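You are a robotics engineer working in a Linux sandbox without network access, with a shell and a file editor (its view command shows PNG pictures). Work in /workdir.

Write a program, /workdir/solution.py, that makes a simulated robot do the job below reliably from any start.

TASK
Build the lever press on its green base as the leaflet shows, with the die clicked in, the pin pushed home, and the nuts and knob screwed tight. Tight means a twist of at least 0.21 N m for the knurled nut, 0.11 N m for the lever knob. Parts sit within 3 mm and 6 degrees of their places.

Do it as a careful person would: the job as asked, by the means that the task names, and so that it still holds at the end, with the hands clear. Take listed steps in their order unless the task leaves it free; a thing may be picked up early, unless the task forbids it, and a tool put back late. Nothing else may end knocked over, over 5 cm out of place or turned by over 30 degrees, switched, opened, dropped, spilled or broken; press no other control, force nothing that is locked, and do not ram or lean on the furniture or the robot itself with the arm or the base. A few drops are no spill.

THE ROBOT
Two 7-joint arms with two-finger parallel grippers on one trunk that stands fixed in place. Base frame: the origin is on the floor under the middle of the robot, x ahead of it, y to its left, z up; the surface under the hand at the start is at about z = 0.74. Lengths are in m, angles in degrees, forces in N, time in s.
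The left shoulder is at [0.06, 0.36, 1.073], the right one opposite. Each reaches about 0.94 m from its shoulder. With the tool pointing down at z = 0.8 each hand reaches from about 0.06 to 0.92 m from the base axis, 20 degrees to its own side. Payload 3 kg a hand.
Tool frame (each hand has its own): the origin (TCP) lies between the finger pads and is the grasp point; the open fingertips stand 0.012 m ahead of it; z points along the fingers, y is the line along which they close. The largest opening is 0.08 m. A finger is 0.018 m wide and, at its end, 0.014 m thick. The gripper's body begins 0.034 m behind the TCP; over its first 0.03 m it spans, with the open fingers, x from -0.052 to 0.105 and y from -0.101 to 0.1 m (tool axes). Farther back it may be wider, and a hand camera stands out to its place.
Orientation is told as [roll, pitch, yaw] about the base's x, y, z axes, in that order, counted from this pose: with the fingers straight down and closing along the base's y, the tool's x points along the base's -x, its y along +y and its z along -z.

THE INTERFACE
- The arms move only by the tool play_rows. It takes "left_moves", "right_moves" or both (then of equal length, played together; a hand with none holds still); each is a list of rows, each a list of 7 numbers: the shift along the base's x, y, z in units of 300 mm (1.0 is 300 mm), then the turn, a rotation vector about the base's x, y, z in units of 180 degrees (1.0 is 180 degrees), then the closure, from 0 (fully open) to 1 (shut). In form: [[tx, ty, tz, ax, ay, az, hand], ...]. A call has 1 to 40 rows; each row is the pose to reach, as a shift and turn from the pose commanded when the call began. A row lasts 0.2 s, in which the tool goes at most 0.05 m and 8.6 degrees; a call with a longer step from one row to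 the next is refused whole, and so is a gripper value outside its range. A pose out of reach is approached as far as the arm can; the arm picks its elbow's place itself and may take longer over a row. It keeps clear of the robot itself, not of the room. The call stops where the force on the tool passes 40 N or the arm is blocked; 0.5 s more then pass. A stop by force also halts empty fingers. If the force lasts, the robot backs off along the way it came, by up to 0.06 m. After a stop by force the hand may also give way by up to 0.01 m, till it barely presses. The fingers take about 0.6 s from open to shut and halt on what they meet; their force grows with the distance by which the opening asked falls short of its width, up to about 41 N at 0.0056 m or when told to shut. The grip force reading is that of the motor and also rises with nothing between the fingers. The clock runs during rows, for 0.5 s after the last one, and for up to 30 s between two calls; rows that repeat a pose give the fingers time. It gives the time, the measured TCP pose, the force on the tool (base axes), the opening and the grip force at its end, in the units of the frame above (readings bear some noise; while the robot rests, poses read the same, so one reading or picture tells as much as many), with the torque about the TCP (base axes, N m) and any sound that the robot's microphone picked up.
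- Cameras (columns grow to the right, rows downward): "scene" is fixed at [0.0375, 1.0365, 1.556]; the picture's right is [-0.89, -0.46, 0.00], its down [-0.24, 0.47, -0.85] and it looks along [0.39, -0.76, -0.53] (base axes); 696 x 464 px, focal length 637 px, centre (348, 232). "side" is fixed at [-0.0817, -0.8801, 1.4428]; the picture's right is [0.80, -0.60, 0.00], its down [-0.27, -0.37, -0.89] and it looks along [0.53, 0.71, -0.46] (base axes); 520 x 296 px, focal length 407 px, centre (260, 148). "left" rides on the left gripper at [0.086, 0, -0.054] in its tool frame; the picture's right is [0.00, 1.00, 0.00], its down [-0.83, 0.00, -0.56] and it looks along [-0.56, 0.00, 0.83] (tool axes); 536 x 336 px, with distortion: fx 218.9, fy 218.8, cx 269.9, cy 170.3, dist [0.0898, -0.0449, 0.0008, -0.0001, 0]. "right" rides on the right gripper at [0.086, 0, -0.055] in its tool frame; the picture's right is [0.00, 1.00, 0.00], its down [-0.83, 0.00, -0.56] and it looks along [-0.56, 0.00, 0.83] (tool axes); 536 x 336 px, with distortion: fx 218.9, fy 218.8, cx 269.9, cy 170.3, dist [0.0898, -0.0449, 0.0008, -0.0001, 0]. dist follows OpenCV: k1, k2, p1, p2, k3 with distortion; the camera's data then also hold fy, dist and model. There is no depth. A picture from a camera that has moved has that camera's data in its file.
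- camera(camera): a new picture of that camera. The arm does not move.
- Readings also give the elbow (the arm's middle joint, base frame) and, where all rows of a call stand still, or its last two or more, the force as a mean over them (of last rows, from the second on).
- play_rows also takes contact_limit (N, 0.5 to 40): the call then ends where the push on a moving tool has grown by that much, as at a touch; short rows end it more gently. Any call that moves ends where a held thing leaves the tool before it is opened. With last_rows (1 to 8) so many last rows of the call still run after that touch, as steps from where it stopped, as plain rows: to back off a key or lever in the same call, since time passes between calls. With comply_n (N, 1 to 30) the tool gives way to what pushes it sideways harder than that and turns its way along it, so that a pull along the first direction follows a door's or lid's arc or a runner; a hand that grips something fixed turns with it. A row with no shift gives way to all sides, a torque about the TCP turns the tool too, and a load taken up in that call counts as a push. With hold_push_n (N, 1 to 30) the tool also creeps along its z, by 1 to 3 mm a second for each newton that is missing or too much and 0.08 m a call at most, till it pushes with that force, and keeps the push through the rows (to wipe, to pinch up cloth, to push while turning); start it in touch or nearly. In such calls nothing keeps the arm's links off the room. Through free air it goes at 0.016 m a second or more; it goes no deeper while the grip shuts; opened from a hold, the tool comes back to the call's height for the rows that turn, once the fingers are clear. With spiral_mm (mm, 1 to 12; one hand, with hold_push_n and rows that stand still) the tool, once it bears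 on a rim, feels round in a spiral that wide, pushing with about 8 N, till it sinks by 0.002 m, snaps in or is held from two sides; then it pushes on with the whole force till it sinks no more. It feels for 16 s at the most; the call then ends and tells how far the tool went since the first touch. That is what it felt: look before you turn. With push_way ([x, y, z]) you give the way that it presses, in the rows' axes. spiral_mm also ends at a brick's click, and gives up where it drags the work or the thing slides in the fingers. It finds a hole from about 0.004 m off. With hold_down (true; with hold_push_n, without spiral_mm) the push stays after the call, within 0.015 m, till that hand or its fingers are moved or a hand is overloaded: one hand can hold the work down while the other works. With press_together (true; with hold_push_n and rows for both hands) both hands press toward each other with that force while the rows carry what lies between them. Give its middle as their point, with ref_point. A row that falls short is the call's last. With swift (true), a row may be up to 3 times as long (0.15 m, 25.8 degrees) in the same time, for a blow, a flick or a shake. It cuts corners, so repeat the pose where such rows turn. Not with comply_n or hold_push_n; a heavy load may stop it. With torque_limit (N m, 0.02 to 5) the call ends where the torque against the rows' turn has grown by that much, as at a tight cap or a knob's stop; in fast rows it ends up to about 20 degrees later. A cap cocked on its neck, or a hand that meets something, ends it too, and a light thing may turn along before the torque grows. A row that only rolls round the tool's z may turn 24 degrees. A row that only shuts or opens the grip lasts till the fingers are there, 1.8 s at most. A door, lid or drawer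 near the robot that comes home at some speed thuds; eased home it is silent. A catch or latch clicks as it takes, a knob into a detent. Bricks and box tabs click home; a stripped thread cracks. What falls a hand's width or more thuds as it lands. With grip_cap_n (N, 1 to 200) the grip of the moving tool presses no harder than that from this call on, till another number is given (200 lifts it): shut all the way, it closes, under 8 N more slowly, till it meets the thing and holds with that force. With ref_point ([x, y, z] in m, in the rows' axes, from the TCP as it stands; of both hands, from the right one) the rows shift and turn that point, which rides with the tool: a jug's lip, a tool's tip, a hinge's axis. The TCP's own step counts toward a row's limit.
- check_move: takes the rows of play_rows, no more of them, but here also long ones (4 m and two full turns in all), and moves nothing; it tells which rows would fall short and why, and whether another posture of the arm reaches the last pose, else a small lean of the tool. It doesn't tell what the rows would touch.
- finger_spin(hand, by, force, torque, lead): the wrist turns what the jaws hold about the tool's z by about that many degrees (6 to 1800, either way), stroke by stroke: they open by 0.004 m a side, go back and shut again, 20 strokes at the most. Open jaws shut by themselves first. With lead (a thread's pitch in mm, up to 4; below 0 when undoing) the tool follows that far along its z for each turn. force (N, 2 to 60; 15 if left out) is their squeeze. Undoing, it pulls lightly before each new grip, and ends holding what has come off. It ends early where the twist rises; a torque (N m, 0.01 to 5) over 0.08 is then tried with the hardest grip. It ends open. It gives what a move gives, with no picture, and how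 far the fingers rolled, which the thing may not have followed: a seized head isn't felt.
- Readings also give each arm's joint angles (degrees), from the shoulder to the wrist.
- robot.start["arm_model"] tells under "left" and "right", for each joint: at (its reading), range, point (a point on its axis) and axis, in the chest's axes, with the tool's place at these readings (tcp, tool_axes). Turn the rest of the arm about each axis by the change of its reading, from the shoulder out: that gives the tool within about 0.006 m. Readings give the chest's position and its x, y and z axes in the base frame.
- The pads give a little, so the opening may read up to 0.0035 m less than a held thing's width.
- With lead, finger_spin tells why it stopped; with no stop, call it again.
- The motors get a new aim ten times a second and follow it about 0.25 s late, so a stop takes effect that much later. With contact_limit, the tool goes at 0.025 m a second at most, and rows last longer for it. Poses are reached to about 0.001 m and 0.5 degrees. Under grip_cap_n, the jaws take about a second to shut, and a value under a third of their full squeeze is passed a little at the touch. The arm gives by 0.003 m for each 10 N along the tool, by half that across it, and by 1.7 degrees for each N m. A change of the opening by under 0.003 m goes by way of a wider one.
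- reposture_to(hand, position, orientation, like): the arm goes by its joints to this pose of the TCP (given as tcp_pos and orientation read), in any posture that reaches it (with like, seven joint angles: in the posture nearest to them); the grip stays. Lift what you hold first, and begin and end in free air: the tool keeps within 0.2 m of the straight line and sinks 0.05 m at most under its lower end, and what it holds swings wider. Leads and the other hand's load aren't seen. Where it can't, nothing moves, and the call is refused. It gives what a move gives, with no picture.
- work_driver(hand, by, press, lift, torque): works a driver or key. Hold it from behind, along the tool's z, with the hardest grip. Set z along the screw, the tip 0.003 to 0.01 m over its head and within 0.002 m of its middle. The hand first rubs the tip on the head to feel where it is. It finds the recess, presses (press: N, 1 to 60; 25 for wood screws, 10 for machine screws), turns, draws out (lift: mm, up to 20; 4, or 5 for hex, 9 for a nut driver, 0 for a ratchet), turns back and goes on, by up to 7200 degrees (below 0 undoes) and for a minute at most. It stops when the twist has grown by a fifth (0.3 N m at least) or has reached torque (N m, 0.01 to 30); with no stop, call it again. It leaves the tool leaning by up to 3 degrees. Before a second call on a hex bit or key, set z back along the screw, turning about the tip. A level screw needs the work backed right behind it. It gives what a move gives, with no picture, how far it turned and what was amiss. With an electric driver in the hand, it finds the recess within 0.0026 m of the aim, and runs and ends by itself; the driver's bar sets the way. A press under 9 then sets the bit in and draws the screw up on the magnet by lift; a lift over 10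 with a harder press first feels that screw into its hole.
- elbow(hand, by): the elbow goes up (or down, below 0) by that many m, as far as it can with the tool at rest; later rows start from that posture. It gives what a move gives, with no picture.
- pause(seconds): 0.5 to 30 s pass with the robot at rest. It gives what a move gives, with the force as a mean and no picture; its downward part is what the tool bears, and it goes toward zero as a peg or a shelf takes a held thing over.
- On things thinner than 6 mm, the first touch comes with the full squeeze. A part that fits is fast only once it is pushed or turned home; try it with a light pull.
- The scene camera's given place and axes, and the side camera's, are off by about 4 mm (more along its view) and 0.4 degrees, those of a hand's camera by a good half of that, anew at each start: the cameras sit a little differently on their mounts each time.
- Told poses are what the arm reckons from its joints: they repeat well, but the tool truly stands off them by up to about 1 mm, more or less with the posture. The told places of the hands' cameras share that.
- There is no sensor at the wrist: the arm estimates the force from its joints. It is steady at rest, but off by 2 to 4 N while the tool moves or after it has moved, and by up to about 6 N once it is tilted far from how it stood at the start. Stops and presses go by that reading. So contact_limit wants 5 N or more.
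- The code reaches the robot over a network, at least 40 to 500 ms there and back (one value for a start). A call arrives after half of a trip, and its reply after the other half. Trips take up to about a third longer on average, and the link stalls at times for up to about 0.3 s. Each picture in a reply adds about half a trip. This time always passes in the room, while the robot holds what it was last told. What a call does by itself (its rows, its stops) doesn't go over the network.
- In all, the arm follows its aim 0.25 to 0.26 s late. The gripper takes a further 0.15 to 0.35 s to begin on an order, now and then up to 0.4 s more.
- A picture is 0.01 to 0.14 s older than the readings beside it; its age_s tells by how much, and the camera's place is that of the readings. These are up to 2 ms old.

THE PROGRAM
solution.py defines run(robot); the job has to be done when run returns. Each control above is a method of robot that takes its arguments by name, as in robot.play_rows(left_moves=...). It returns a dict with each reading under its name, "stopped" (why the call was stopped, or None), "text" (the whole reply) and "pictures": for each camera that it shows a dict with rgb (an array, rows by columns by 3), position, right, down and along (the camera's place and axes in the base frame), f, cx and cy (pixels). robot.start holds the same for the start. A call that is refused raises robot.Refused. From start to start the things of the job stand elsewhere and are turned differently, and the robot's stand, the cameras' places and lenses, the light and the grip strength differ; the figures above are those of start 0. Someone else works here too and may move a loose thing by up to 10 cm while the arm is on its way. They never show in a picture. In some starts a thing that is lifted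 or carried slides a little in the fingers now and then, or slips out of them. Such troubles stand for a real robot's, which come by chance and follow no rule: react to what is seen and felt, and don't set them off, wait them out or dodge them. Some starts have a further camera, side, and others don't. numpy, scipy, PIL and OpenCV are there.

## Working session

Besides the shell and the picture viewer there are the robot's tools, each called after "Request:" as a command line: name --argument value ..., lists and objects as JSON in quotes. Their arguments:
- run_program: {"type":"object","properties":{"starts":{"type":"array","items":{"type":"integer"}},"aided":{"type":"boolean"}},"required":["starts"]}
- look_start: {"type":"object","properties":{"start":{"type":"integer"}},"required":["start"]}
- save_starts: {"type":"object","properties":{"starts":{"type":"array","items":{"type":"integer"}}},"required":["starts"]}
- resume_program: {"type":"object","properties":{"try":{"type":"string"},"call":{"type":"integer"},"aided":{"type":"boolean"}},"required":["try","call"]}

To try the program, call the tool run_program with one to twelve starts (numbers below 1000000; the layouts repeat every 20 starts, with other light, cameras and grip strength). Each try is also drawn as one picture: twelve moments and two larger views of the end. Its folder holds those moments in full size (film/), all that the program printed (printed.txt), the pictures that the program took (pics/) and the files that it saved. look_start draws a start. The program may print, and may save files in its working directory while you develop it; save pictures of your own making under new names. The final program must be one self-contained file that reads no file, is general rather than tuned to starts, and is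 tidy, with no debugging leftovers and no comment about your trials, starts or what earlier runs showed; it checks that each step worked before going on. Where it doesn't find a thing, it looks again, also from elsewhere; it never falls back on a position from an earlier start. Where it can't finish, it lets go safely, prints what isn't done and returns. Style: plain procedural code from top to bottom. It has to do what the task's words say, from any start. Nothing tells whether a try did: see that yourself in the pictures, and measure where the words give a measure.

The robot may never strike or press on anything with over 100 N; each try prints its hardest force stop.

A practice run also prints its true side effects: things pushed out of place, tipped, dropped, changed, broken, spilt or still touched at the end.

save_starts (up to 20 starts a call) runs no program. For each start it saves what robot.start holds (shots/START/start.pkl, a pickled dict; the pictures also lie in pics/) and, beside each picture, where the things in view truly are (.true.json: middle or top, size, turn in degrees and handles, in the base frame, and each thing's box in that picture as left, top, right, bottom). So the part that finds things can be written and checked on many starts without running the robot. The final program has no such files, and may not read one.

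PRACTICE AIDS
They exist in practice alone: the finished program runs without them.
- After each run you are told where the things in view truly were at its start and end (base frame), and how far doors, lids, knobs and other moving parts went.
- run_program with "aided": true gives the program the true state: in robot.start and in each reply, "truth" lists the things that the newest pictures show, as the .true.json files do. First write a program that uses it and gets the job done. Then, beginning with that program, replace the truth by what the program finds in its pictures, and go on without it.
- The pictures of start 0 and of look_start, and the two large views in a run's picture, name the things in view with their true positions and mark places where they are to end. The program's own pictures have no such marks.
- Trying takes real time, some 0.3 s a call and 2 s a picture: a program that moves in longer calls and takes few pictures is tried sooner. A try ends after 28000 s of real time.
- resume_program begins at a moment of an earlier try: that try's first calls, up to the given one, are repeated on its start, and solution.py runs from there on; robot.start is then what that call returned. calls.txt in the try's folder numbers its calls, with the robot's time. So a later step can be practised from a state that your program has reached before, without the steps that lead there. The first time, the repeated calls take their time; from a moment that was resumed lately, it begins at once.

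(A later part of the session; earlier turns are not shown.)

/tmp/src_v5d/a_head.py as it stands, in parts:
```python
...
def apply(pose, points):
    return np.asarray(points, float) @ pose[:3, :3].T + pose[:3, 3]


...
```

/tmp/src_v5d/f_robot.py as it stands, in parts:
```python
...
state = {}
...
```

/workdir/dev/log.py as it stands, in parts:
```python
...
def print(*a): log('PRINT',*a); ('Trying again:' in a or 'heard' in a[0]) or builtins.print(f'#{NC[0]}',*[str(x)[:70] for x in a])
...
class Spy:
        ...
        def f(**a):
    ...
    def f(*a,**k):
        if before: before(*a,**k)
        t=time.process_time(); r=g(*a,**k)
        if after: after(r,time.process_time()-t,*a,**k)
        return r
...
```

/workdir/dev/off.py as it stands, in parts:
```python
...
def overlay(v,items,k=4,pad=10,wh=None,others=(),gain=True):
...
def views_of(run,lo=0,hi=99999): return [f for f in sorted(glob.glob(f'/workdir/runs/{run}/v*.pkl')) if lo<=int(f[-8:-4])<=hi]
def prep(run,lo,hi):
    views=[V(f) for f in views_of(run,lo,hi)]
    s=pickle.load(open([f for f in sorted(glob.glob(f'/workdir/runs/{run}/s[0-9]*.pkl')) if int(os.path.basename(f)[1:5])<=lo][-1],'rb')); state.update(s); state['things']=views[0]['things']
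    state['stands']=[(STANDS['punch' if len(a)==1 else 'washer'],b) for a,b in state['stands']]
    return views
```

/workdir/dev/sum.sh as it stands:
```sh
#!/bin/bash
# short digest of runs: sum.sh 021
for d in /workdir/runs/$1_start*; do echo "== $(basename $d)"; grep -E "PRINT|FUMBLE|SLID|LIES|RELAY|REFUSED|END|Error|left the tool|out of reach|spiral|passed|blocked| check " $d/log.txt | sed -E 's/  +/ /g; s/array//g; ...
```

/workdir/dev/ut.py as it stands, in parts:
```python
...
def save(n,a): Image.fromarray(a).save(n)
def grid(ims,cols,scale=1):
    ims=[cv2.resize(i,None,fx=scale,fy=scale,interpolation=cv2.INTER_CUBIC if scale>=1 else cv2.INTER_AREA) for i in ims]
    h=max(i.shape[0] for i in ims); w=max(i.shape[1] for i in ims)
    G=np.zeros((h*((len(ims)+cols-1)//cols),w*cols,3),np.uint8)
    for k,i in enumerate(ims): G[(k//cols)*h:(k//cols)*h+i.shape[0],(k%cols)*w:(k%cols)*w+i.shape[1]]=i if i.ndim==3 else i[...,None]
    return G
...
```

```bash
cd /workdir && cat src/h_survey.py
```

```text
# ---------------------------------------------------------------- looking round

def note(kind, pose, fitted=False):
    state["things"].append({"kind": kind, "pose": pose, "fitted": fitted})
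    if on_stand(kind, pose):
        state["stands"].append((STANDS[kind], pose))
    return state["things"][-1]


def forget(thing):
    state["things"] = [other for other in state["things"] if other is not thing]
    state["last seen"][thing["kind"]] = thing["pose"][:3, 3]


def facing(point, distance, yaw=0.0, pitch=0.0):
    """The tool pose from which the camera sees the point in the clear part of its picture."""
    return tool_at(point, yaw, pitch) @ frame(0.45 * distance - 86, 0, 55 - 0.893 * distance)


def overhead(x, y, yaw=0.0):
    """The tool pose from which the camera looks down on a place of the bench."""
    return tool_at((x, y, state["bench"] + 260), yaw, 20) @ frame(-86, 0, 55)


def nearer_hand(point):
    return min(HANDS, key=lambda hand: size(point - SHOULDER[hand]))


def look_from(hand, poses):
    """Views from the poses, each brought within the arm's reach."""
    views, points = [], obstacles() if state["things"] else np.zeros((0, 3))
    for pose in poses:
        for _ in range(4):
            outward = (pose[:3, 3] - SHOULDER[hand]) * [1, 1, 0]
            length = stretch(hand, pose)
            pose = shifted(pose, outward / size(outward) * (np.clip(length, 240, 690) - length))
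        while gaps(pose, WIDE, points).min() < 15 and pose[2, 3] < state["bench"] + 330:
            pose = shifted(pose, UP * 15)
        make_ready(hand)
        if reachable(hand, pose):
            state["jaws"][hand] = WIDE
            travel(hand, pose)
            views.append(look(hand))
    return views


def remounted(hand, views, mount):
    state["mount"][hand] = mount
    return [dict(view, pose=view["tool"] @ mount) for view in views]


def find_base():
    """The base's rough pose, seen from high up."""
    bench, views = state["bench"], []
    for x, y in ((550, 150), (430, 60), (650, 250), (450, 400)):
        for hand in HANDS:
            seen = look_from(hand, [tool_at((x, y * SIDE[hand], bench + 310), 0, 15)])
            views += remounted(hand, seen, mount_from_fingers(seen)) if seen else []
        found = find(views, "base", frame(z=bench), (200, -550), (950, 550), 3)
        score, base = max(found, key=first, default=(0, None))
        if score > 0.5:
            return base
    raise Mishap("the green base was not found")


def sweep(hand, base, rows=(-205, -110, -15), columns=(100, 300), yaw=0.0):
    """Views from above of the bench on this hand's side of the base."""
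    spots = [(x, y * SIDE[hand]) for k, y in enumerate(columns) for x in rows[::(-1) ** k]]
    return look_from(hand, [overhead(*(base[:2, 3] + spot), -yaw * SIDE[hand]) for spot in spots])


def overlaps(kind, pose):
    """1 if the part at this pose would be where a known thing is; less for a stand, which may have been pushed."""
    middles, doubt = apply(pose, [piece["corners"].mean(0) for piece in SHAPES[kind] if "corners" in piece]), 0.0
    if state["leaflet"] is not None:
        doubt = float(any(x > -3 and abs(y) < 210 for x, y, _ in apply(inv(state["leaflet"]), middles)))
    for other, place in neighbours(pose):
        if other is STANDS.get(kind) and on_stand(kind, pose):
            continue
        local, apart = apply(inv(place), middles), (place - pose)[:3, 3]
        depth = min((local @ piece["planes"][:, :3].T + piece["planes"][:, 3]).max(1).min()
                    for piece in other if "planes" in piece)
        if depth < 1 or (other is not SHAPES["base"] and size(apart[:2]) < 15 and abs(apart[2]) < 25):
            doubt = max(doubt, 0.15 if any(other is stand for stand in STANDS.values()) else 1.0)
    return doubt


def find_on_bench(views, kind, rest, count):
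    middle = state["base"][:2, 3]
    return find(views, kind, rest, middle - (290, 510), middle + (260, 410), count)


def spot_parts(views):
    """Notes the parts that stand ready on the bench, the clearest first."""
    found = [(score, kind, pose) for kind in GRIPS for score, pose in find_on_bench(
        views, kind, frame(z=state["bench"] + ON_STAND.get(kind, 0)), 14 if kind in ROUND else 4)]
    for score, kind, pose in sorted(found, key=first, reverse=True):
        if score > 0.42 and missing(kind) and not overlaps(kind, pose):
            note(kind, pose)


def ways_to_lie(kind):
    """The part at rest on the bench, on the base and on its stand."""
    rests = [shifted(resting(kind, pitch, roll), UP * (state["bench"] + level))
             for pitch, roll, _ in RESTS[kind] for level in (0, 14)]
    return rests + [frame(z=state["bench"] + ON_STAND[kind])] if kind in ON_STAND else rests


def without_known_things(views):
    """The views, with the things that are accounted for marked so that they catch no attention."""
    shapes = dict(SHAPES, base=PILLARS + LABEL)
    for view in views:
        covers = [cover_of(view, shapes[thing["kind"]], thing["pose"], 1) for thing in state["things"]
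                  if (inv(view["pose"]) @ thing["pose"])[2, 3] > 110]
        view["unexplained"] = view["mask"] * (sum(covers) == 0)
    return views


def how_it_lies(views, kind, point):
    """The likeliest pose of a part that lies near the point, flat or else leaning on something, after its score."""
    shape, poses, results = SHAPES[kind], [], [(0.0, 0.0, None)]
    span = np.ptp(corners_of(shape), axis=0).max() / 2 + 30
    leaning = [shifted(resting(kind, pitch, roll, lean), UP * state["bench"])
               for pitch, roll, _ in RESTS[kind] for lean in (-48, -35, -22, -10, 10, 22, 35, 48)]
    for rests, twists, doubt in ((ways_to_lie(kind), freedom(1, 1, 0.3, yaw=1), 0), (leaning, freedom(*[3] * 6), 0.1)):
        if max(results, key=first)[0] > 0.72:
            break
        found = [item for rest in rests for item in find(views, kind, rest, point[:2] - span, point[:2] + span, 2)]
        poses += [pose for _, pose in sorted(found, key=first, reverse=True)[:6]]
        for pose in poses:
            seen, others, middle = visible_shape(kind, pose), neighbours(pose), middle_of(shape, pose)
            if doubt:
                tipped = [twisted(pose, np.r_[0, 0, 0, tip], middle) for tip in shift_grid(4, 4)]
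                pose = search(views, seen, tipped, shift_grid(9, 1.5, np.eye(3)), others)[0]
            pose, score = refine(views, seen, pose, twists, others, (5, 4, 3, 2, 1.5), middle)
            score = score * rise(colour_score(views, seen, pose), -0.3, 0.4) - doubt - overlaps(kind, pose)
            blank_side_up = kind == "die" and tilt_of(pose) > 135
            results.append((score - 0.16 * blank_side_up, score, pose))
    return max(results, key=first)[1:]


def ever_wider_views(near):
    """Batches of views: round a place, if one is given, then over the bench and round the press."""
    base = state["base"]
    if near is not None:
        yield look_from(nearer_hand(near), [overhead(near[0] + x, near[1] + y)
                                            for x, y in ((-90, -60), (-90, 60), (20, 60), (20, -60))])
    for hand in HANDS:
        yield sweep(hand, base)
    for hand in HANDS:
        yield look_from(hand, [facing(apply(base, (0, 0, 20)), 250, yaw, -15) for yaw in (-70, 0, 70)])
    for hand in HANDS:
        yield sweep(hand, base, (-240, -150, -60, 30), (30, 190, 350), 25)


def look_for(kind):
    """Looks for parts of this kind that are missing, in whatever way they may lie."""
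    near, examined = state["last seen"].pop(kind, None), []
    batches = ever_wider_views(near)
    while missing(kind) and (views := next(batches, None)) is not None:
        found, suspects = [] if near is None else [(0.2, np.r_[near[:2], state["bench"] + 15])], []
        for rest in ways_to_lie(kind):
            for score, pose in find_on_bench(without_known_things(views), kind, rest, 10 if kind in ROUND else 4):
                far = 3 * rise(inset(pose[None, :2, 3])[0], -30, -90)
                far += 0 if near is None else rise(size((pose[:3, 3] - near)[:2]), 130, 400)
                found.append((score / (1 + far + 3 * overlaps(kind, pose)), middle_of(SHAPES[kind], pose)))
        for score, point in sorted(found, key=first, reverse=True):
            if score > 0.12 and all(size((point - other)[:2]) > 22 for other in examined + suspects):
                suspects.append(point)
        for point in suspects[:3]:
            if missing(kind):
                hand = nearer_hand(point)
                close = look_from(hand, [facing(point, 190, yaw - 20 * SIDE[hand], pitch)
                                         for yaw, pitch in ((-70, -5), (0, 22), (0, -15), (70, -5))])
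                score, pose = how_it_lies(without_known_things(close), kind, point)
                examined.append(point)
                if score > 0.42:
                    note(kind, pose)


def get_to_know_bench():
    """Finds the base, calibrates both cameras on it, and finds the leaflet and the parts."""
    state.update(things=[], stands=[])
    base, views, places = find_base(), [], []
    for hand in ("right", "left"):
        seen = look_from(hand, [facing(apply(base, (0, 0, 20)), 230, yaw, pitch)
                                for yaw, pitch in ((0, 22), (0, 0), (0, -25), (-65, 0), (65, 0))])
        if len(seen) < 3:
            raise Mishap(f"the {hand} hand cannot look at the base")
        seen = remounted(hand, seen, mount_from_fingers(seen))
        base = search(seen, SHAPES["base"], [base, base @ frame(yaw=180)], shift_grid(12, 1.5))[0]
        base = refine(seen, SHAPES["base"], base, freedom(3, 3, 3, yaw=2))[0]
        mount, base = calibrate(seen, state["mount"][hand], base)
        places.append(base)
        views += remounted(hand, seen, mount) + sweep(hand, base)
    base = twisted(places[0], twist_between(*places) / 2)
    state.update(base=base, bench=base[2, 3], leaflet=find_leaflet(views, base))
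    note("base", base, fitted=True)
    spot_parts(views)
    state["worktop"] = np.vstack([apply(pose, corners_of(shape))[:, :2] for shape, pose in scenery()])
    for kind in GRIPS:
        look_for(kind)
```

```bash
cd /workdir && bash dev/sum.sh 036 150 2>/dev/null | awk '/== 036_start128/,/== 036_start130/' | head -50; ls runs/036_start128 | head -20; ls runs/036_start128/pics | wc -l; cat dev/off.py; cat dev/lies3.py
```

```text
== 036_start128
#130 play r 13 {} t 220.2 [-60.3 -55.8 80.4] [0.1, -0.2, 55.8] Mz -0.15 w 0.0 31.4 stopped in row 8 (right hand): the held thing left the tool; the co
#130 PRINT Trying again: the seat slipped out of the fingers
#168 LIES seat 4 views at [-102.4 -61.5 3.8] score 0.84 (([-102. , -61.2, 4.2]), ([0., 0.]), 0) [] 1 s
#218 SLID spring [-0. 0.3 14.9 0. 0.1] near [-0. 0.3 14.9 0. ] scores 0.58 0.57 w 16.6
#218 PRINT Trying again: the spring sits askew in the fingers
#240 play l 20 {} t 417.9 [-33.4 12.2 108.3] [-0.1, -0.1, -41.5] Mz 0.01 w 0.0 32.2 stopped in row 20 (left hand): the held thing left the tool; the c
#240 PRINT Trying again: the spring slipped out of the fingers
#276 LIES spring 4 views at [-10.5 7.8 23. ] score 0.23 (([-36.5, 19.8, 22.8]), ([92.8, 90. ]), 1) [] 8 s
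#289 LIES spring 4 views at [-33.5 12.2 15. ] score 0.21 (([-37.1, 19.6, 23. ]), ([96.8, 90. ]), 1) [] 8 s
#319 LIES spring 4 views at [-270.7 -130.7 23. ] score 0.15 (([-300.8, -92.1, 23. ]), ([134.2, 90. ]), 1) [] 8 s
#351 LIES spring 4 views at [15. 20.7 23. ] score 0.24 (([-16. , 6.5, 30.8]), ([-0., 0.]), 0) [] 8 s
#364 LIES spring 4 views at [-112.2 -425.8 9. ] score 0.38 (([ -83.2, -467.4, 24.5]), ([0., 2.]), 0) [] 8 s
#377 LIES spring 4 views at [-273.3 161.8 9. ] score 0.13 (([-281. , 140.7, 22.9]), ([-90.1, 90. ]), 1) [] 7 s
#399 LIES spring 4 views at [-250.3 -121.6 23. ] score 0.15 (([-286.1, -86.2, 22.9]), ([133.2, 90. ]), 1) [] 8 s
#412 LIES spring 4 views at [-249.9 75.2 23. ] score 0.11 (([-275.1, 21.7, 9. ]), ([-0.5, 90. ]), 1) [] 7 s
#425 LIES spring 4 views at [-250.2 -93.3 23. ] score 0.13 (([-284.1, -61.7, 23. ]), ([134.6, 90. ]), 1) [] 7 s
#449 LIES spring 4 views at [-252.7 -20.1 23. ] score 0.12 (([-275.5, -63.4, 9. ]), ([ 4.8, 90. ]), 1) [] 7 s
#462 LIES spring 4 views at [-252.8 -52. 23. ] score 0.12 (([-288.3, -31.5, 22.9]), ([136.2, 90. ]), 1) [] 7 s
#475 LIES spring 4 views at [-250.3 101.8 23. ] score 0.17 (([-275.5, 43.1, 9. ]), ([ 7.4, 90. ]), 1) [] 7 s
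#525 LIES spring 4 views at [-267.3 -262.8 31. ] score 0.13 (([-289.8, -283.8, 8.9]), ([89.9, 90. ]), 1) [] 8 s
#574 LIES spring 4 views at [-273.9 266.1 23. ] score 0.12 (([-273.9, 210.5, 8.9]), ([-96.8, 90. ]), 1) [] 7 s
#577 PRINT Stopped: the spring was not found. Not fitted: spring, bar, buffer, buffer, punch, bridge, washer, washer, nut, nut, lever, pin, knob
#577 END cpu 170 t 1004.6
== 036_start130
calls.txt
film
film.png
log.txt
pics
printed.txt
s0075_die.pkl
s0075_plan.pkl
s0098_plan.pkl
s0098_seat.pkl
s0118_plan.pkl
s0118_seat.pkl
s0168_plan.pkl
s0188_plan.pkl
s0188_spring.pkl
s0208_plan.pkl
s0208_spring.pkl
s0227_plan.pkl
solution.py
v0004.pkl
364
import os; os.environ['OMP_NUM_THREADS']='1'; os.environ['OPENBLAS_NUM_THREADS']='1'
import sys,glob,pickle,time
sys.path.insert(0,'/workdir/dev')
from ut import load,save,grid
for f in sorted(glob.glob('/workdir/src/*.py')): exec(compile(open(f).read(),f,'exec'))
np.set_printoptions(precision=2,suppress=True,linewidth=170)
def mkview(f,mount=None):
    p=load(f); h=p.get('hand') or ('left' if 'left' in os.path.basename(f) else 'right')
    v=make_view(p,p['tcp'][0]*1000,p['read'][h+'_grip_width']*1000 if 'read' in p else 80,NOMINAL_MOUNT if mount is None else mount[h])
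    v['hand']=h; v['thing']=p.get('thing'); v['truth']=p.get('truth'); v['B']=p.get('B'); v['file']=f
    return v
def overlay(v,items,k=4,pad=10,wh=None,others=(),gain=True):
    uv=np.vstack([project(v,outline(v,s,p,others)[0]) if not isinstance(s,np.ndarray) else project(v,s) for s,p in items])
    if len(uv)==0: return np.zeros((10,10,3),np.uint8)
    lo=(uv.min(0)-pad).astype(int); hi=(uv.max(0)+pad).astype(int)
    if wh: lo=((lo+hi)/2-np.array(wh)/2).astype(int); hi=lo+wh
    g=min(2,230/np.percentile(v['rgb'][max(lo[1],0):hi[1],max(lo[0],0):hi[0]],98)) if gain else 1
    M=np.array([[k,0,(0.5-lo[0])*k-0.5],[0,k,(0.5-lo[1])*k-0.5]],float)
    im=np.clip(cv2.warpAffine(v['rgb']*np.float32(g),M,tuple(((hi-lo)*k).astype(int)),flags=cv2.INTER_CUBIC),0,255).astype(np.uint8)
    for q in np.round((uv-lo+0.5)*k-1).astype(int): cv2.rectangle(im,tuple(q),tuple(q+1),(255,0,255),-1)
    return np.ascontiguousarray(im[::-1,::-1])
def rectify(v,pose,xs,ys,res):
    x,y=np.meshgrid(np.arange(xs[0],xs[1],res),np.arange(ys[1],ys[0],-res))
    px=project(v,apply(pose,np.stack([x,y,0*x],-1)))
    return sample(v['rgb'],px,cv2.INTER_CUBIC),sample(v['mask'],px)
def ruled(im,xs,ys,res,step=5):
    im=np.clip(im*min(2.2,240/np.percentile(im,98)),0,255).astype(np.uint8).copy()
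    for x in range(int(np.ceil(xs[0]/step))*step,int(xs[1]),step):
        for y in range(int(np.ceil(ys[0]/step))*step,int(ys[1]),step):
            cv2.circle(im,(round((x-xs[0])/res),round((ys[1]-y)/res)),1 if x%10==0 and y%10==0 else 0,(0,255,255),-1)
        if x%10==0: cv2.putText(im,str(x),(round((x-xs[0])/res)-8,10),0,0.35,(255,255,255),1)
    for y in range(int(np.ceil(ys[0]/10))*10,int(ys[1]),10): cv2.putText(im,str(y),(0,round((ys[1]-y)/res)+4),0,0.35,(255,255,255),1)
    return im
def truepose(t):
    k=t['name'].split()[-1]; c=np.array(t['centre'])*1000; z=t['foot_top_z'][0]*1000
    if k=='bar': return frame(c[0],c[1],z,t['yaw']+90)
    if k=='bridge': return frame(c[0],c[1],z,t['yaw']+90)@frame(x=-15)
    if k=='lever': return frame(c[0],c[1],z,t['yaw']+90)
    if k=='pin': return frame(c[0],c[1],z,t['yaw']+90)@frame(y=-16.5)
    return frame(c[0],c[1],z)
def V(f):
    p=pickle.load(open(f,'rb')); p['rgb']=cv2.imdecode(p['png'],-1)
    v=make_view(p,p['tcp_mm'],p['opening'],p['mount']); v.update(load=p['load'],truth=p['truth'],things=p['things'],base=p['base'],file=f,raw=p['rgb'])
    return v
def views_of(run,lo=0,hi=99999): return [f for f in sorted(glob.glob(f'/workdir/runs/{run}/v*.pkl')) if lo<=int(f[-8:-4])<=hi]
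def prep(run,lo,hi):
    views=[V(f) for f in views_of(run,lo,hi)]
    s=pickle.load(open([f for f in sorted(glob.glob(f'/workdir/runs/{run}/s[0-9]*.pkl')) if int(os.path.basename(f)[1:5])<=lo][-1],'rb')); state.update(s); state['things']=views[0]['things']
    state['stands']=[(STANDS['punch' if len(a)==1 else 'washer'],b) for a,b in state['stands']]
    return views
exec(open('/workdir/dev/off.py').read())
def test(run,lo,hi,kind,p):
    views=prep(run,lo,hi); B=state['base'][:3,3]; t=time.time()
    s,pose=how_it_lies(without_known_things(views),kind,B+p)
    print(run,kind,len(views),'%.2f'%s,pose is not None and (middle_of(SHAPES[kind],pose)-B,round(tilt_of(pose)),rank_of(kind,pose)),'%ds'%(time.time()-t),flush=True)
    return views,pose
if __name__=='__main__':
    views,pose=test('033_start107',88,97,'lever',(-11,0,15))
    pickle.dump(pose,open('/tmp/pose.pkl','wb'))
```

```bash
cd /workdir && cat src/i_handle.py
```

```text
# ---------------------------------------------------------------- taking and carrying

def look_closely(views, thing, reach):
    """Corrects a loose part's pose from close views; a part that the newest does not show is forgotten."""
    kind, pose = thing["kind"], thing["pose"]
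    shape, others = visible_shape(kind, pose), neighbours(pose, thing)
    turns = [0] if stands_round(kind, pose) else [-reach / 2, 0, reach / 2]
    pose = search(views, shape, [spun(pose, turn) for turn in turns], shift_grid(reach, 0.5), others)[0]
    pose = refine(views, shape, pose, freedom(2, 2, 0.3, yaw=len(turns) - 1), others)[0]
    if search(views[-1:], shape, [pose], others=others)[1] < 0.28:
        forget(thing)
        raise Mishap(f"the {kind} is not where it was seen")
    thing["pose"] = pose


def traced(view, kind, held):
    """The edges that the view shows on the held part, as a shape in the tool frame."""
    slopes = cv2.GaussianBlur(view["slopes"], (0, 0), 1.0)
    cover = cover_of(view, SHAPES[kind], view["tool"] @ held, 2)
    rows, columns = np.nonzero(np.linalg.norm(slopes, axis=2) * view["mask"] * cover > 0.45)
    angles = np.arctan2(*slopes[rows, columns].T[::-1]) / 2
    pixels, normals = np.c_[columns, rows], np.c_[np.cos(angles), np.sin(angles)]
    offsets, weights = edge_offsets(view, pixels, normals, 1.5)
    pixels = pixels + normals * offsets[:, None]
    known = outline(dict(view, mask=np.ones_like(view["mask"])), SHAPES[kind], view["tool"] @ held)[0]
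    points = known[KDTree(project(view, known)).query(pixels)[1]]
    scale = apply(inv(view["pose"]), points)[:, 2:] / view["focal"]
    for _ in range(3):
        points = points + ((pixels - project(view, points)) * scale) @ view["pose"][:3, :2].T
    axes = view["tool"][:3, :3]
    along, sight = (normals[:, ::-1] * [1, -1] * scale) @ view["pose"][:3, :2].T, view["pose"][:3, 3] - points
    edges = np.c_[apply(inv(view["tool"]), points), along @ axes, sight @ axes, sight @ axes, weights]
    return [{"edges": edges[np.abs(offsets) < 0.5]}]


def shut_on(hand, kind, width, squeeze=200):
    jaws(hand, 0, squeeze)
    if not -4 < opening(hand) - width < 2:
        raise Mishap(f"the grip on the {kind} has the wrong width")


def grasp(hand, thing, grip, floor):
    """Looks closely at the part, grips it and notes how it sits in the fingers."""
    kind, pick = thing["kind"], above(thing["pose"] @ grip["pose"], floor, grip["open"])
    top = max(-5.0, -apply(inv(pick) @ thing["pose"], corners_of(SHAPES[kind]))[:, 2].min())
    state["shunned"].append(pick)
    state["jaws"][hand] = grip["open"]
    travel(hand, backed_off(pick, top + 100))
    views = [look(hand)]
    look_closely(views, thing, 7)
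    move_freely(hand, backed_off(above(thing["pose"] @ grip["pose"], floor, grip["open"]), top + 28), contact_limit=12)
    views.append(look(hand))
    look_closely(views, thing, 2)
    pick = above(thing["pose"] @ grip["pose"], floor, grip["open"])
    move(hand, *(backed_off(pick, gap) for gap in (3, 2, 1, 0)), contact_limit=8)
    if size(twist_between(pick, tool(hand))[:3]) > 2.5:
        raise Mishap(f"the hand met something on its way to the {kind}")
    shut_on(hand, kind, grip["width"])
    views.append(look(hand))
    pose = refine(views, visible_shape(kind, thing["pose"]), thing["pose"], freedom(1, 1, 0.4), reaches=(2, 1.5))[0]
    offset = twist_between(np.eye(4), inv(tool(hand)) @ pose @ grip["square"])
    held = frame(offset[0], 0, offset[2], pitch=offset[4]) @ inv(grip["square"])
    state["load"] = {"hand": hand, "thing": thing, "grip": grip, "held": held, "slid": np.zeros(6),
                     "edges": traced(views[-1], kind, held)}
    state["shunned"].pop()


def has_slid(view):
    """Compares the held part with how it sat before, and notes how it sits now."""
    load, pose = state["load"], view["tool"]
    edges, fits = load["edges"], []
    whole = dict(view, mask=np.ones_like(view["mask"]), slopes=view["slopes"] * view["mask"][..., None])
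    sinking = np.vstack([freedom(z=1), freedom(y=0.5, yaw=1, axes=pose)])
    for doubt, pitches, shifts, twists in (
            (0, [0], shift_grid(20, 0.4, [UP]), sinking),
            (0.08, range(-36, 37, 3), shift_grid(12, 0.75, pose[:3, [0, 2]].T), freedom(1, 0.5, 1, 0, 2, 1, pose))):
        now = search([whole], edges, [pose @ frame(pitch=pitch) for pitch in pitches], shifts)[0]
        now, score = search([whole], edges, [refine([view], edges, now, twists)[0]])
        slide = twist_between(np.eye(4), inv(pose) @ now)
        fits.append((score - doubt - size(slide) / 200, slide))
    slide = max(fits, key=first)[1]
    if size(slide[:3]) < 0.9 and abs(slide[4]) < 1.6:
        return False
    load["slid"] += slide
    load["held"] = frame(slide[0], 0, slide[2], pitch=slide[4]) @ load["held"]
    load["edges"] = traced(view, load["thing"]["kind"], load["held"])
    return True


def unload():
    """Notes that the part is no longer held, and that its pose is not known."""
    load, state["load"] = state["load"], None
    load["thing"]["pose"] = tool(load["hand"]) @ load["held"]
    forget(load["thing"])


def let_go():
    hand, width = state["load"]["hand"], state["load"]["grip"]["width"]
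    unload()
    jaws(hand, width + 6)
    move_freely(hand, backed_off(state["aim"][hand], 45), step=15)


def lift():
    """Lifts the held part clear of where it lay, and looks how it sits."""
    hand, thing = state["load"]["hand"], state["load"]["thing"]
    kind, aim = thing["kind"], state["aim"][hand]
    goal = backed_off(aim, 16 + lean_of(aim) / 2)
    if on_stand(kind, thing["pose"]):
        goal = shifted(aim, UP * (32 if kind == "punch" else 16))
    if move(hand, goal, contact_limit=15):
        let_go()
        raise Mishap(f"the {kind} is caught")
    has_slid(look(hand))


def carry(goal):
    hand = state["load"]["hand"]
    move_freely(hand, *low_way(state["load"], state["aim"][hand], goal), step=28)
    if size(twist_between(goal, state["aim"][hand])) > 3:
        move_freely(hand, goal, contact_limit=15)


def holding_at(target):
    """The tool pose that brings the held part to the target, or as near as the hand can be there."""
    load = state["load"]
    width, points = load["grip"]["width"] + 6, obstacles(load["thing"])
    pose = above(target @ inv(load["held"]), state["bench"], width)
    if abs(load["slid"][4]) > 5 and awkwardness(load["hand"], pose, width, points) == np.inf:
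        return above(target @ load["grip"]["pose"], state["bench"], width)
    return pose


def put_down(target):
    """Sets the held part down on the bench."""
    load = state["load"]
    hand, kind = load["hand"], load["thing"]["kind"]
    lift()
    carry(shifted(holding_at(target), UP * (14 + abs(load["slid"][4]))))
    has_slid(look(hand))
    lowest = above(shifted(holding_at(target), -UP), state["bench"], load["grip"]["width"] + 6)
    move(hand, lowest, step=1.2, contact_limit=6)
    miss = twist_between(target, tool(hand) @ load["held"])
    let_go()
    if size(miss[:3]) < 4 and size(miss[3:]) < 4 and rank_of(kind, target) == 0:
        note(kind, target)


def shove(thing):
    """Slides a part away from where no hand can grip it properly. Tells whether there was a way to."""
    plan = None if on_stand(thing["kind"], thing["pose"]) else first_in_reach(shoves(thing), np.inf)
    if plan:
        hand, start = plan["hand"], plan["pick"]
        forget(thing)
        state["shunned"].append(start)
        state["jaws"][hand] = plan["open"]
        travel(hand, backed_off(start, 100))
        move_freely(hand, start, contact_limit=10)
        jaws(hand, 0, 15)
        move(hand, shifted(plan["put"], UP), step=5, contact_limit=12)
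        state["last seen"][thing["kind"]] = thing["pose"][:3, 3] + (tool(hand) - start)[:3, 3]
        jaws(hand, opening(hand) + 7)
        move_freely(hand, backed_off(state["aim"][hand], 45), contact_limit=20)
    return bool(plan)


def recover():
    """After a mishap: puts back what is still held, and gets the hands clear."""
    load = state["load"]
    if load and opening(load["hand"]) < load["grip"]["width"] - 6:
        unload()
    elif load:
        try:
            put_down(load["thing"]["pose"])
        except Mishap:
            park(load["hand"])
            raise
    for hand in HANDS:
        if state["jaws"][hand] == 0:
            jaws(hand, opening(hand) + 7)
        if tool(hand)[2, 3] < state["bench"] + 190:
            move(hand, backed_off(state["aim"][hand], 40), contact_limit=20)
            move(hand, raised(state["aim"][hand]), step=20)
```

```bash
cd /workdir && cat src/j_fit.py
```

```text
# ---------------------------------------------------------------- fitting the parts

def inward(step):
    return state["base"][:3, 1] if step.kind == "pin" else -UP


def short_of_place(step, gap, like=None):
    """The pose of the part on its way in, that far short of its place, and else like the given one."""
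    place = state["base"] @ step.place
    like = place if like is None else like
    return shifted(like, inward(step) * ((place - like)[:3, 3] @ inward(step) - gap))


def press_parts(but=None):
    return [(SHAPES[thing["kind"]], thing["pose"]) for thing in state["things"] if thing["fitted"] and thing is not but]


def with_parts(points, steps):
    return np.vstack([points] + [points_of(SHAPES[step.kind], short_of_place(step, 0)) for step in steps])


def next_use(kind):
    """The steps before the next one for this kind of part, and the poses in which it may be let go then."""
    fitted = sum(thing["fitted"] for thing in state["things"] if thing["kind"] == kind)
    index = [step.kind for step in STEPS].index(kind) + fitted
    return STEPS[:index], [(like, 0.0) for like in likenesses(kind, short_of_place(STEPS[index], STEPS[index].release))]


def cost_onward(kind, pose, points):
    """What it costs to go on from a pose on the bench: to the press, or else to a better way to lie."""
    rank, targets = rank_of(kind, pose), next_use(kind)[1][::3 if kind in ROUND else 1]
    if rank and kind in THREADS:
        targets = []
    for (pitch, roll, lower), yaw in itertools.product(RESTS[kind], range(0, 360, 45)):
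        if lower < rank and (kind, lower) != ("punch", 0):
            targets.append((frame(*pose[:2, 3], state["bench"], yaw) @ resting(kind, pitch, roll), 4 + 15 * lower))
    grips = grips_of(kind, pose, GRIP_CHOICES[1], 4) if rank else grips_of(kind, pose, STRAIGHT)
    ways = transfers({"kind": kind, "pose": pose}, targets, grips, points)
    return ways[0]["cost"] if ways else np.inf


def stopovers(thing):
    """Poses on the bench from which the part is easier to fit, each with the cost of what is then left to do."""
    kind, stops = thing["kind"], []
    points, near = with_parts(obstacles(thing), next_use(kind)[0]), apply(state["base"], (-120, 0, 0))
    for pitch, roll, rank in RESTS[kind]:
        if rank <= rank_of(kind, thing["pose"]) and (kind, rank) != ("punch", 0):
            for pose in bench_poses(kind, resting(kind, pitch, roll), points, near, 4 if rank else 10):
                if (cost := cost_onward(kind, pose, points) + 2 + 3 * rank) < np.inf:
                    stops += [(like, cost) for like in likenesses(kind, pose)[::5 if stands_round(kind, pose) else 1]]
    return stops


def choose_transfer(things, to_press):
    """Which of these like parts to move and how: to the press if that is asked and can be done, else to a stopover."""
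    kind, ways, stops = things[0]["kind"], [], {}
    for choices, final in itertools.product(GRIP_CHOICES, (True, False)):
        if final and (not to_press or (kind in THREADS and choices is not STRAIGHT)):
            continue
        for k, thing in enumerate(things):
            if not final and k not in stops:
                stops[k] = stopovers(thing)
            targets, count = (next_use(kind)[1], 1) if final else (stops[k], 4)
            grips = grips_of(kind, thing["pose"], choices, count)
            ways += [dict(item, final=final) for item in transfers(thing, targets, grips, obstacles(thing))]
        plan = first_in_reach(ways, 20 if kind == "pin" else 12)
        if plan:
            return plan
    return first_in_reach(ways, np.inf)


def effort(thing, points):
    """How hard it is to get at a loose part."""
    kind, least = thing["kind"], np.inf
    for choices, extra in zip(GRIP_CHOICES, (0, 5)):
        if least > extra:
            for hand, grip, like in itertools.product(HANDS, grips_of(kind, thing["pose"], choices, 4),
                                                      likenesses(kind, thing["pose"])):
                pick = above(like @ grip["pose"], state["bench"], grip["open"])
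                least = min(least, awkwardness(hand, pick, grip["open"], points) + grip["cost"] + extra)
    return least


def next_transfer(step):
    """The next part to move for this step: first those that would be hard to get at after it."""
    for thing in state["things"]:
        if not thing["fitted"] and thing["kind"] != step.kind:
            points = obstacles(thing)
            later = effort(thing, with_parts(points, [step]))
            if later > 7 and later > effort(thing, points) + 4 and (plan := choose_transfer([thing], False)):
                return plan
    plan = choose_transfer(loose(step.kind), True)
    thing = plan["thing"] if plan else loose(step.kind)[0]
    if (not plan or len(state["shunned"]) in (5, 9, 13)) and shove(thing):
        raise Mishap(f"the {step.kind} had to be slid to where it can be gripped")
    if not plan:
        forget(thing)
        raise Mishap(f"no hand can get at the {step.kind}")
    return plan


def line_up(step, target):
    """Brings the held part before its opening. Gives the target as this hand's camera sees it."""
    load = state["load"]
    hand, outward = load["hand"], -inward(step) * (step.entry + 4 - step.release)
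    guide = next(thing for thing in state["things"] if thing["kind"] == step.guide)
    lift()
    check_hold()
    carry(shifted(target @ inv(load["held"]), outward + UP * 8))
    view = look(hand)
    has_slid(view)
    check_hold()
    view["mask"] *= 1 - cover_of(view, SHAPES[step.kind], view["tool"] @ load["held"], 3)
    seen, score = refine([view], SHAPES[step.guide], guide["pose"], freedom(1, 1, 0.3, yaw=0.2), press_parts(guide))
    corrected = seen @ inv(guide["pose"]) @ target
    if score > 0.35 and size(twist_between(target, corrected)) < 4:
        target = corrected
    move_freely(hand, shifted(target @ inv(load["held"]), outward), step=5)
    return target


def check_hold():
    kind, slid = state["load"]["thing"]["kind"], state["load"]["slid"]
    if max(abs(slid[4]) / 5, abs(slid[0]) / 3, abs(slid[2]) / 8) > (3 if kind == "punch" else 1):
        raise Mishap(f"the {kind} sits askew in the fingers")


def slide_in(step, target):
    """Moves the held part to the target, feeling round for the opening where it meets a rim."""
    load, direction = state["load"], inward(step)
    hand, slack = load["hand"], 4 if step.kind in FASTENED else 2.2
    start, across = state["aim"][hand], [axis for axis in state["base"][:3, :3].T if abs(axis @ direction) < 0.5]
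    for aside in sorted(shift_grid(3, 1.5, across), key=size):
        goal = shifted(target, aside) @ inv(load["held"])
        if aside.any():
            back = shifted(state["aim"][hand], -direction * 3)
            move(hand, back, shifted(goal, direction * ((back - goal)[:3, 3] @ direction)), contact_limit=12)
        for limit in (6, 8, 10):
            move(hand, goal, step=1.5, contact_limit=limit)
            if (goal - tool(hand))[:3, 3] @ direction < slack:
                return
        has_slid(look(hand))
    move(hand, start, contact_limit=20)
    raise Mishap(f"the {step.kind} did not go in")


def click_in(step):
    """Presses on the held part, harder each time, till it is heard to click."""
    hand = state["load"]["hand"]
    for newtons in (12, 20, 28):
        play(hand, [state["aim"][hand]] * 8, hold_push_n=newtons, push_way=list(inward(step)))
        if "snap" in state["heard"] or "click" in state["heard"]:
            return
    raise Mishap(f"the {step.kind} did not click in")


def push_home(step):
    """Pushes on the end of the pin's head with the side of the shut fingers. Tells which hand did it."""
    beside = apply(short_of_place(step, 19), (0, 0, 7)) + UP * 6
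    touches = [tool_at(beside, yaw_of(state["base"]) + yaw) for yaw in (90, -90)]
    hand, touch = min(itertools.product(HANDS, touches), key=lambda item: awkwardness(*item, 0, np.zeros((0, 3))))
    before = shifted(touch, -inward(step) * 8)
    state["jaws"][hand] = 2
    make_ready(hand)
    travel(hand, backed_off(before, 40))
    move_freely(hand, before, contact_limit=10)
    move(hand, shifted(touch, inward(step) * 4), step=1, contact_limit=7)
    move_freely(hand, before, backed_off(before, 40), step=15)
    return hand


def turn_about(hand, axis, angle, sink=0.0, step=20.0, **options):
    """Turns the tool clockwise, as seen from above, about the upright axis through a point."""
    start = shifted(state["aim"][hand], -UP * sink)
    count = int(abs(angle) / step) + 1
    return play(hand, [spun(start, -angle * k / count, axis) for k in range(count + 1)], **options)


def start_thread(entry):
    """Sets the held part on its stud and turns it until it holds against a light pull."""
    load = state["load"]
    hand, kind = load["hand"], load["thing"]["kind"]
    for aside in ((0, 0), (0, 0), (1, 0), (-1, 0), (0, 1), (0, -1)):
        start = shifted(entry, (*aside, 0))
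        turn_about(hand, start[:3, 3], wrist_turn(hand, tool(hand)) - 100, step=8)
        start = spun(start, yaw_of(state["aim"][hand] @ load["held"]) - yaw_of(start))
        move_freely(hand, start @ inv(load["held"]))
        move(hand, shifted(start, -UP * 11) @ inv(load["held"]), step=0.7, contact_limit=5)
        turn_about(hand, start[:3, 3], 200, sink=0.8, step=8)
        if move(hand, shifted(state["aim"][hand], UP * (5 if kind == "nut" else 14)), step=0.7, contact_limit=7):
            return
    raise Mishap(f"the {kind} did not take to its thread")


def twists_over(hand, axis, angle, count):
    """Turns the tool step by step, and gives the twist that is read after each step."""
    start = state["aim"][hand]
    return [play(hand, [spun(start, -angle * k / count, axis)])[hand + "_moment"][2] for k in range(1, count + 1)]


def screw_tight(hand, kind, place):
    """Runs the part down its stud, then turns on slowly till the fingers slip round it with more than the
    twist that counts as tight. The less twist there is to spare, the more of these strokes it takes."""
    (grip, width), (pitch, tight, stroke, squeeze) = GRIPS[kind][0], THREADS[kind]
    axis, turned_by, stops, idle, peaks = place[:3, 3], 200.0, 0, [], []
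    for _ in range(36):
        jaws(hand, width + 5.5)
        height = grip[2, 3] + 1 + max(0.0, 5.5 - (turned_by + 100) / 360) * pitch
        level = tool_at(axis + UP * height, yaw_of(tool(hand)))
        move_freely(hand, level)
        if sum(max(peak - tight, 0.05) for peak in peaks if peak > tight) > 0.48:
            move_freely(hand, backed_off(level, 45), step=15)
            print(f"The {kind} is tight, at about {np.median(peaks[-5:]):.2f} N m.")
            return
        if turned_by < 1900 and stops < 3:
            turn_about(hand, axis, wrist_turn(hand, level) - 100)
            shut_on(hand, kind, width, squeeze)
            stops = stops + 1 if turn_about(hand, axis, 200, torque_limit=0.4)["stopped"] else 0
        else:
            idle += twists_over(hand, axis, wrist_turn(hand, level) - 100, 15)
            shut_on(hand, kind, width, squeeze)
            twists = np.convolve(twists_over(hand, axis, stroke, stroke // 3), np.ones(3) / 3, "valid")
            peaks.append(np.percentile(twists, 95) - np.mean(idle))
        turned_by += 100 - wrist_turn(hand, tool(hand))
    raise Mishap(f"the {kind} did not get tight")


def drive_home(step, target):
    """Fits the held part, which is on its way in, and leaves it."""
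    hand = state["load"]["hand"]
    if step.kind in THREADS:
        unload()
        screw_tight(hand, step.kind, shifted(target, -UP * step.release))
        return
    slide_in(step, target)
    if step.kind == "die":
        click_in(step)
    let_go()
    if step.kind == "pin":
        push_home(step)


def seen_gap(step, hand):
    """How far short of its place the part is seen on the press, or None if it is not seen there."""
    kind, place = step.kind, short_of_place(step, 0)
    shape, others, views, score = SHAPES[kind], press_parts(), [], 0
    leans = (0, 3, 6) if kind == "bridge" else (0,)
    twists = freedom(0.3, 0.3, 0.5) if kind in ROUND else freedom(0.5, 0.5, 0.5, pitch=max(leans) / 2, yaw=0.5)
    for yaw, pitch in ((0, -25), (-40 * SIDE[hand], -15), (35 * SIDE[hand], -10)):
        views += look_from(hand, [facing(middle_of(shape, place), 180, yaw, pitch + 25 * (kind == "pin"))])
        home = search(views, shape, [place @ frame(pitch=lean) for lean in leans], others=others)[0]
        home, home_score = refine(views, shape, home, twists, others)
        poses = [short_of_place(step, gap) for gap in np.arange(3.5, step.entry + 2)]
        pose, score = refine(views, shape, search(views, shape, poses, shift_grid(1, 1), others)[0], twists, others)
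        if home_score > max(0.34, score - 0.1) and size(twist_between(place, home)[:3]) < 2.5:
            return 0.0
    return (place - pose)[:3, 3] @ inward(step) if score > 0.45 else None


def fit(step):
    """Does one step of the leaflet, trying again after mishaps. Gives the last mishap if it cannot."""
    kind, plan, fastened, trouble = step.kind, None, False, None
    state.update(heard="", shunned=[])
    for _ in range(18):
        try:
            if trouble:
                recover()
            trouble = None
            gap = seen_gap(step, plan["hand"]) if plan and plan["final"] and missing(kind) else None
            if gap == 0 and (fastened or kind not in FASTENED):
                note(kind, short_of_place(step, 0), fitted=True)
                return None
            fastened = False
            if gap is None:
                plan = None
                for sought in {kind, *state["last seen"]}:
                    look_for(sought)
                if not loose(kind):
                    return f"the {kind} was not found"
                plan = next_transfer(step)
                plan["thing"]["pose"] = plan["like"]
                grasp(plan["hand"], plan["thing"], plan["grip"], plan["floor"])
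                if not plan["final"]:
                    put_down(plan["target"])
                    state["shunned"].append(plan["pick"])
                    continue
                plan["target"] = line_up(step, plan["target"])
                if kind in THREADS:
                    start_thread(shifted(plan["target"], UP * (step.entry + 4 - step.release)))
            else:
                grip = dict(plan["grip"], pose=plan["grip"]["square"], open=plan["grip"]["width"] + 7)
                grasp(plan["hand"], note(kind, short_of_place(step, gap, plan["target"])), grip, state["bench"])
            drive_home(step, plan["target"])
            fastened = True
        except MISHAPS as mishap:
            trouble = str(mishap)
            print("Trying again:", trouble)
    return trouble or f"the {kind} could not be fitted"


def make_sure_of_pin():
    """The pin sits loosely in its holes, so it is pushed home once more after the work on the lever."""
    step = next(step for step in STEPS if step.kind == "pin")
    state["things"] = [thing for thing in state["things"] if thing["kind"] != "pin"]
    recover()
    if seen_gap(step, push_home(step)) != 0:
        raise Mishap("the pin is not seen to be home")


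def attempt(action):
    """Tries the action up to three times. Gives the last mishap if it never works."""
    for _ in range(3):
        try:
            return action()
        except MISHAPS as mishap:
            trouble = str(mishap)
    return trouble


def run(robot):
    state.update({"robot": robot, "readings": dict(robot.start), "heard": "", "bench": 740.0, "load": None,
                  "last seen": {}, "jaws": dict.fromkeys(HANDS, WIDE), "mount": dict.fromkeys(HANDS, NOMINAL_MOUNT)})
    state["aim"] = {hand: tool(hand) for hand in HANDS}
    to_do, trouble = list(STEPS), attempt(get_to_know_bench)
    while to_do and not trouble:
        trouble = fit(to_do[0])
        if not trouble:
            to_do.pop(0)
    trouble = trouble or attempt(make_sure_of_pin)
    attempt(recover)
    for hand in HANDS:
        with contextlib.suppress(Mishap):
            park(hand)
    if trouble:
        print(f"Stopped: {trouble}. Not fitted:", ", ".join(step.kind for step in to_do) or "nothing")
    else:
        print("The press is built.")
```

```bash
cd /workdir && cat > /tmp/a.py <<'E'
exec(open('/workdir/dev/off.py').read())
fs=views_of('036_start128',262,276); print([f[-9:] for f in fs])
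views=prep('036_start128',265,276)
B=state['base']
ims=[]
for v in views:
    ims.append(overlay(v,[(apply(B,np.array([[-23.,15,30]])),None)],k=4,wh=np.array([130,110])))
save('/tmp/a.png',grid(ims,2)) if 0 else cv2.imwrite('/tmp/a.png',np.vstack([np.hstack(ims[:2]),np.hstack(ims[2:4])])[...,::-1])
print(B, [(t['kind'],t['fitted']) for t in state['things']])
E
python /tmp/a.py; cat src/b_kit.py
```

```text
['v0264.pkl', 'v0267.pkl', 'v0270.pkl', 'v0273.pkl', 'v0276.pkl']
# ---------------------------------------------------------------- the hand and the kit

NOMINAL_MOUNT = frame(86, 0, -55, pitch=-34.23) @ frame(yaw=90)
FINGER = [box((-8.8, 8.8), (0, 15.3), (-6, 9.3)),
          solid([(x, y, z) for x in (-9.5, 9.5) for y, z in ((9.5, -6), (16.5, -6), (19, -23), (27, -23))]),
          box((-10.5, 10.5), (12, 27), (-45, -23))]
FINGER_LINES = [((8.8, 9.65, -5), (8.8, 9.65, 8.3)), ((8.8, 2, 9.4), (8.8, 9, 9.4)),
                ((-7, 8.3, -6), (7, 8.3, -6)), ((8.8, 14.65, -5), (8.8, 14.65, 7.5))]


def ring(outer, inner, foot, top, colour):
    profile = [(outer - 0.4, foot), (outer, foot + 0.4), (outer, top - 0.4), (outer - 0.4, top)]
    return [turned(profile, colour, crease=0), mark(circle(outer - 0.2, top), weight=0.3),
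            mark(circle(inner, top)), mark(circle(inner, foot), -UP)]


def cross_hole(x, y, z, radius):
    return mark(circle(radius, y, x, z, 18)[:, [0, 2, 1]], [0, np.sign(y), 0])


POSTS = (48.0, -48.0)
PLATE = [box((-47.85, 47.85), (-79.8, 79.8), (0.8, 14), "green", 0),
         mark([(-42.6, -35.2, 14.7), (-29.3, -35.2, 14.7), (-29.3, 35.2, 14.7), (-42.6, 35.2, 14.7)], weight=2),
         mark(circle(12.6, 14), weight=0.3)]
PLATE += [mark(circle(4.3, 15.4, x, y, 14), weight=0.5) for x in (38, -38) for y in (70, -70)]
LABEL = [box((-42.6, -29.3), (-35.2, 35.2), (14, 14.7))]
PILLARS = [turned(profile, y=y, crease=0) for y in POSTS
           for profile in ([(6, 14), (6, 82), (5, 83)], [(4, 83), (4, 106.5), (2.8, 108)])]
SHAPES = {
    "base": PLATE + PILLARS,
    "die": ring(12, 9.05, 0.3, 20, "steel")[:3],
    "seat": ring(12.7, 7, -0.5, 8, "brass"),
    "spring": [turned([(9, 1.5), (9, 32.6)], "steel", crease=1), mark(circle(7.2, 32.6))],
    "buffer": ring(11, 6.55, 1.2, 12, "black"),
    "washer": ring(10.85, 4.6, -0.3, 5, "steel"),
    "nut": [turned([(13.45, 5), (13.45, 16)], "brass"), turned([(8, 0), (8, 5)]),
            mark(circle(4.9, 16)), mark(circle(4.9, 0), -UP)],
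    "punch": [turned([(7, 24), (7, 66.4)], "steel", crease=0), turned([(7, 66.4), (5.55, 68)], "steel", crease=1),
              turned([(4, 0), (5, 1), (5, 24)], "steel")],
    "knob": [turned([(11.5, 8), (14.5, 14), (15, 22), (14.2, 28), (8.7, 34.5), (3, 36)], "red", crease=0),
             turned([(8.3, 0), (8.3, 8)], crease=0)],
    "bar": [box((-16, 16), (-66, 66), (0.6, 14), "blue"), mark(circle(5.45, 14))]
    + [mark(circle(6.6, 14, y=y)) for y in POSTS],
    "bridge": [box((-15.9, 15.9), (-66, 66), (0.5, 14), "green", 0.3), box((15, 23), (-14, 14), (0.5, 14), crease=0),
               box((22.1, 45.9), (-13.9, 13.9), (0.5, 31.6), crease=0), mark(circle(7.5, 14))]
    + [mark(circle(4.5, 14, y=y), weight=2) for y in POSTS]
    + [solid([(x, side * y, z) for x, y, z in itertools.product((22.1, 45.9), (6.5, 13.9), (30, 46.5))]
             + [(x, side * y, 49.5) for x in (24, 45) for y in (8.5, 13.9)], crease=0) for side in (1, -1)]
    + [cross_hole(34, y, 38.6, 3.6) for y in (13.9, -13.9)],
    "lever": [box((-81.1, 58), (-6.1, 6.1), (0.5, 14), "steel"), box((26.3, 32.4), (-9.9, 9.9), (0.5, 14), crease=0),
              box((57.8, 80.9), (-13.9, 13.9), (0.5, 20), "steel"), turned([(2.9, 14), (2.9, 19), (2.1, 20)], x=-72)]
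    + [cross_hole(45, y, 7, 3.6) for y in (6.1, -6.1)],
    "pin": [solid(np.vstack([circle(8, y, 0, 7, 6)[:, [0, 2, 1]] for y in (-9.8, 9.8)]), "brass"),
            solid(np.vstack([circle(r, y, 0, 7, 24)[:, [0, 2, 1]] for r, y in ((2.3, 9.8), (2.3, 39), (1.6, 42.4))]),
                  "steel", 0)],
}
# Upright, the punch has its tip out of sight and its shaft mirrors the wood.
UPRIGHT_PUNCH = [dict(SHAPES["punch"][0], colour=None), SHAPES["punch"][1]]
STANDS = {"washer": [turned([(20, -18), (20, -11)]), turned([(6, -11), (6, 7)])],
          "punch": [turned([(27, -6), (27, 22)])]}
ROUND = ("die", "seat", "spring", "buffer", "washer", "nut", "punch", "knob")
REVERSIBLE = ("seat", "spring", "buffer", "washer", "bar")
# How high over the bench the parts on stands are.
ON_STAND = {"washer": 18.0, "punch": 6.0}
# How a part can lie: pitch, roll and its rank, which is the number of new grips it takes to stand it up.
RESTS = dict.fromkeys(ROUND, [(0, 0, 0), (90, 0, 1)]) | {
    "die": [(0, 0, 0), (90, 0, 1), (180, 0, 2)],
    "nut": [(0, 0, 0), (90, 0, 1), (180, 0, 2)],
    "bar": [(0, 0, 0), (0, 90, 1), (90, 0, 2)],
    "bridge": [(0, 0, 0), (-90, 0, 1), (-138.3, 0, 1), (90, 0, 1), (60, 90, 2), (60, -90, 2)],
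    "lever": [(0, 0, 0), (90, 0, 1), (-3.2, 90, 2), (-3.2, -90, 2), (0, 180, 2)],
    "pin": [(0, 0, 0), (0, 90, 1)],
}
# Where the tool holds a part, and the width between the pads. The first grip is the one for fitting it.
GRIPS = {kind: [(tool_at((0, 0, height)), width)] for kind, height, width in (
    ("die", 21, 24), ("seat", 13, 25.4), ("spring", 26, 18), ("buffer", 13.5, 22), ("washer", 7, 21.7),
    ("nut", 17, 27.4), ("punch", 54, 14), ("knob", 23, 30))} | {
    "bar": [(tool_at((0, y, 15), 90), 32) for y in (0, 22, -22)] + [(tool_at((0, 22, 7), roll=90), 14)],
    "bridge": [(tool_at((34, 0, 40)), 28), (tool_at((0, 27, 19), 90), 32), (tool_at((0, -27, 19), 90), 32),
               (tool_at((-3, 0, 7), roll=90), 14)],
    "lever": [(tool_at((x, 0, 13.5)), 12) for x in (12, -10, 45)] + [(tool_at((-10, 0, 7), roll=90), 14)],
    "pin": [(tool_at((0, -2, 13), 90), 16)],
}
# The leaflet's steps: the part, its place on the base, how far short of that it enters and is let go,
# and the thing that guides it. The pin goes in rolled about its axis, so that the fingers pass the nut.
Step = collections.namedtuple("Step", "kind place entry release guide", defaults=["base"])
STEPS = ([Step("die", frame(0, 0, 8), 6, 0)]
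         + [Step("seat", frame(0, y, 14), 94, 52) for y in POSTS]
         + [Step("spring", frame(0, y, 22), 86, 31) for y in POSTS]
         + [Step("bar", frame(0, 0, 56), 52, 2)]
         + [Step("buffer", frame(0, y, 70), 38, 1.5) for y in POSTS]
         + [Step("punch", frame(0, 0, 46), 24, 1, "bar"), Step("bridge", frame(0, 0, 83), 31, 0.5)]
         + [Step("washer", frame(0, y, 97), 11, 7) for y in POSTS]
         + [Step("nut", frame(0, y, 102), 7, 7) for y in POSTS]
         + [Step("lever", frame(-11, 0, 114.3), 18.7, 0.7, "bridge"),
            Step("pin", frame(34, -24, 121.3, pitch=12) @ frame(z=-7), 33, 0, "bridge"),
            Step("knob", frame(-83, 0, 127), 7, 6, "bridge")])
FASTENED = ("die", "nut", "pin", "knob")
# A thread's pitch, the twist that counts as tight (N m), the length of a stroke that measures it,
# and the hardest grip (N), with which the fingers slip before the thread can strip.
THREADS = {"nut": (1.25, 0.21, 120, 36), "knob": (1.0, 0.11, 60, 17)}

Traceback (most recent call last):
  File "/tmp/a.py", line 7, in <module>
    ims.append(overlay(v,[(apply(B,np.array([[-23.,15,30]])),None)],k=4,wh=np.array([130,110])))
               ~~~~~~~^^^^^^^^^^^^^^^^^^^^^^^^^^^^^^^^^^^^^^^^^^^^^^^^^^^^^^^^^^^^^^^^^^^^^^^^^
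  File "<string>", line 16, in overlay
ValueError: The truth value of an array with more than one element is ambiguous. Use a.any() or a.all()
```

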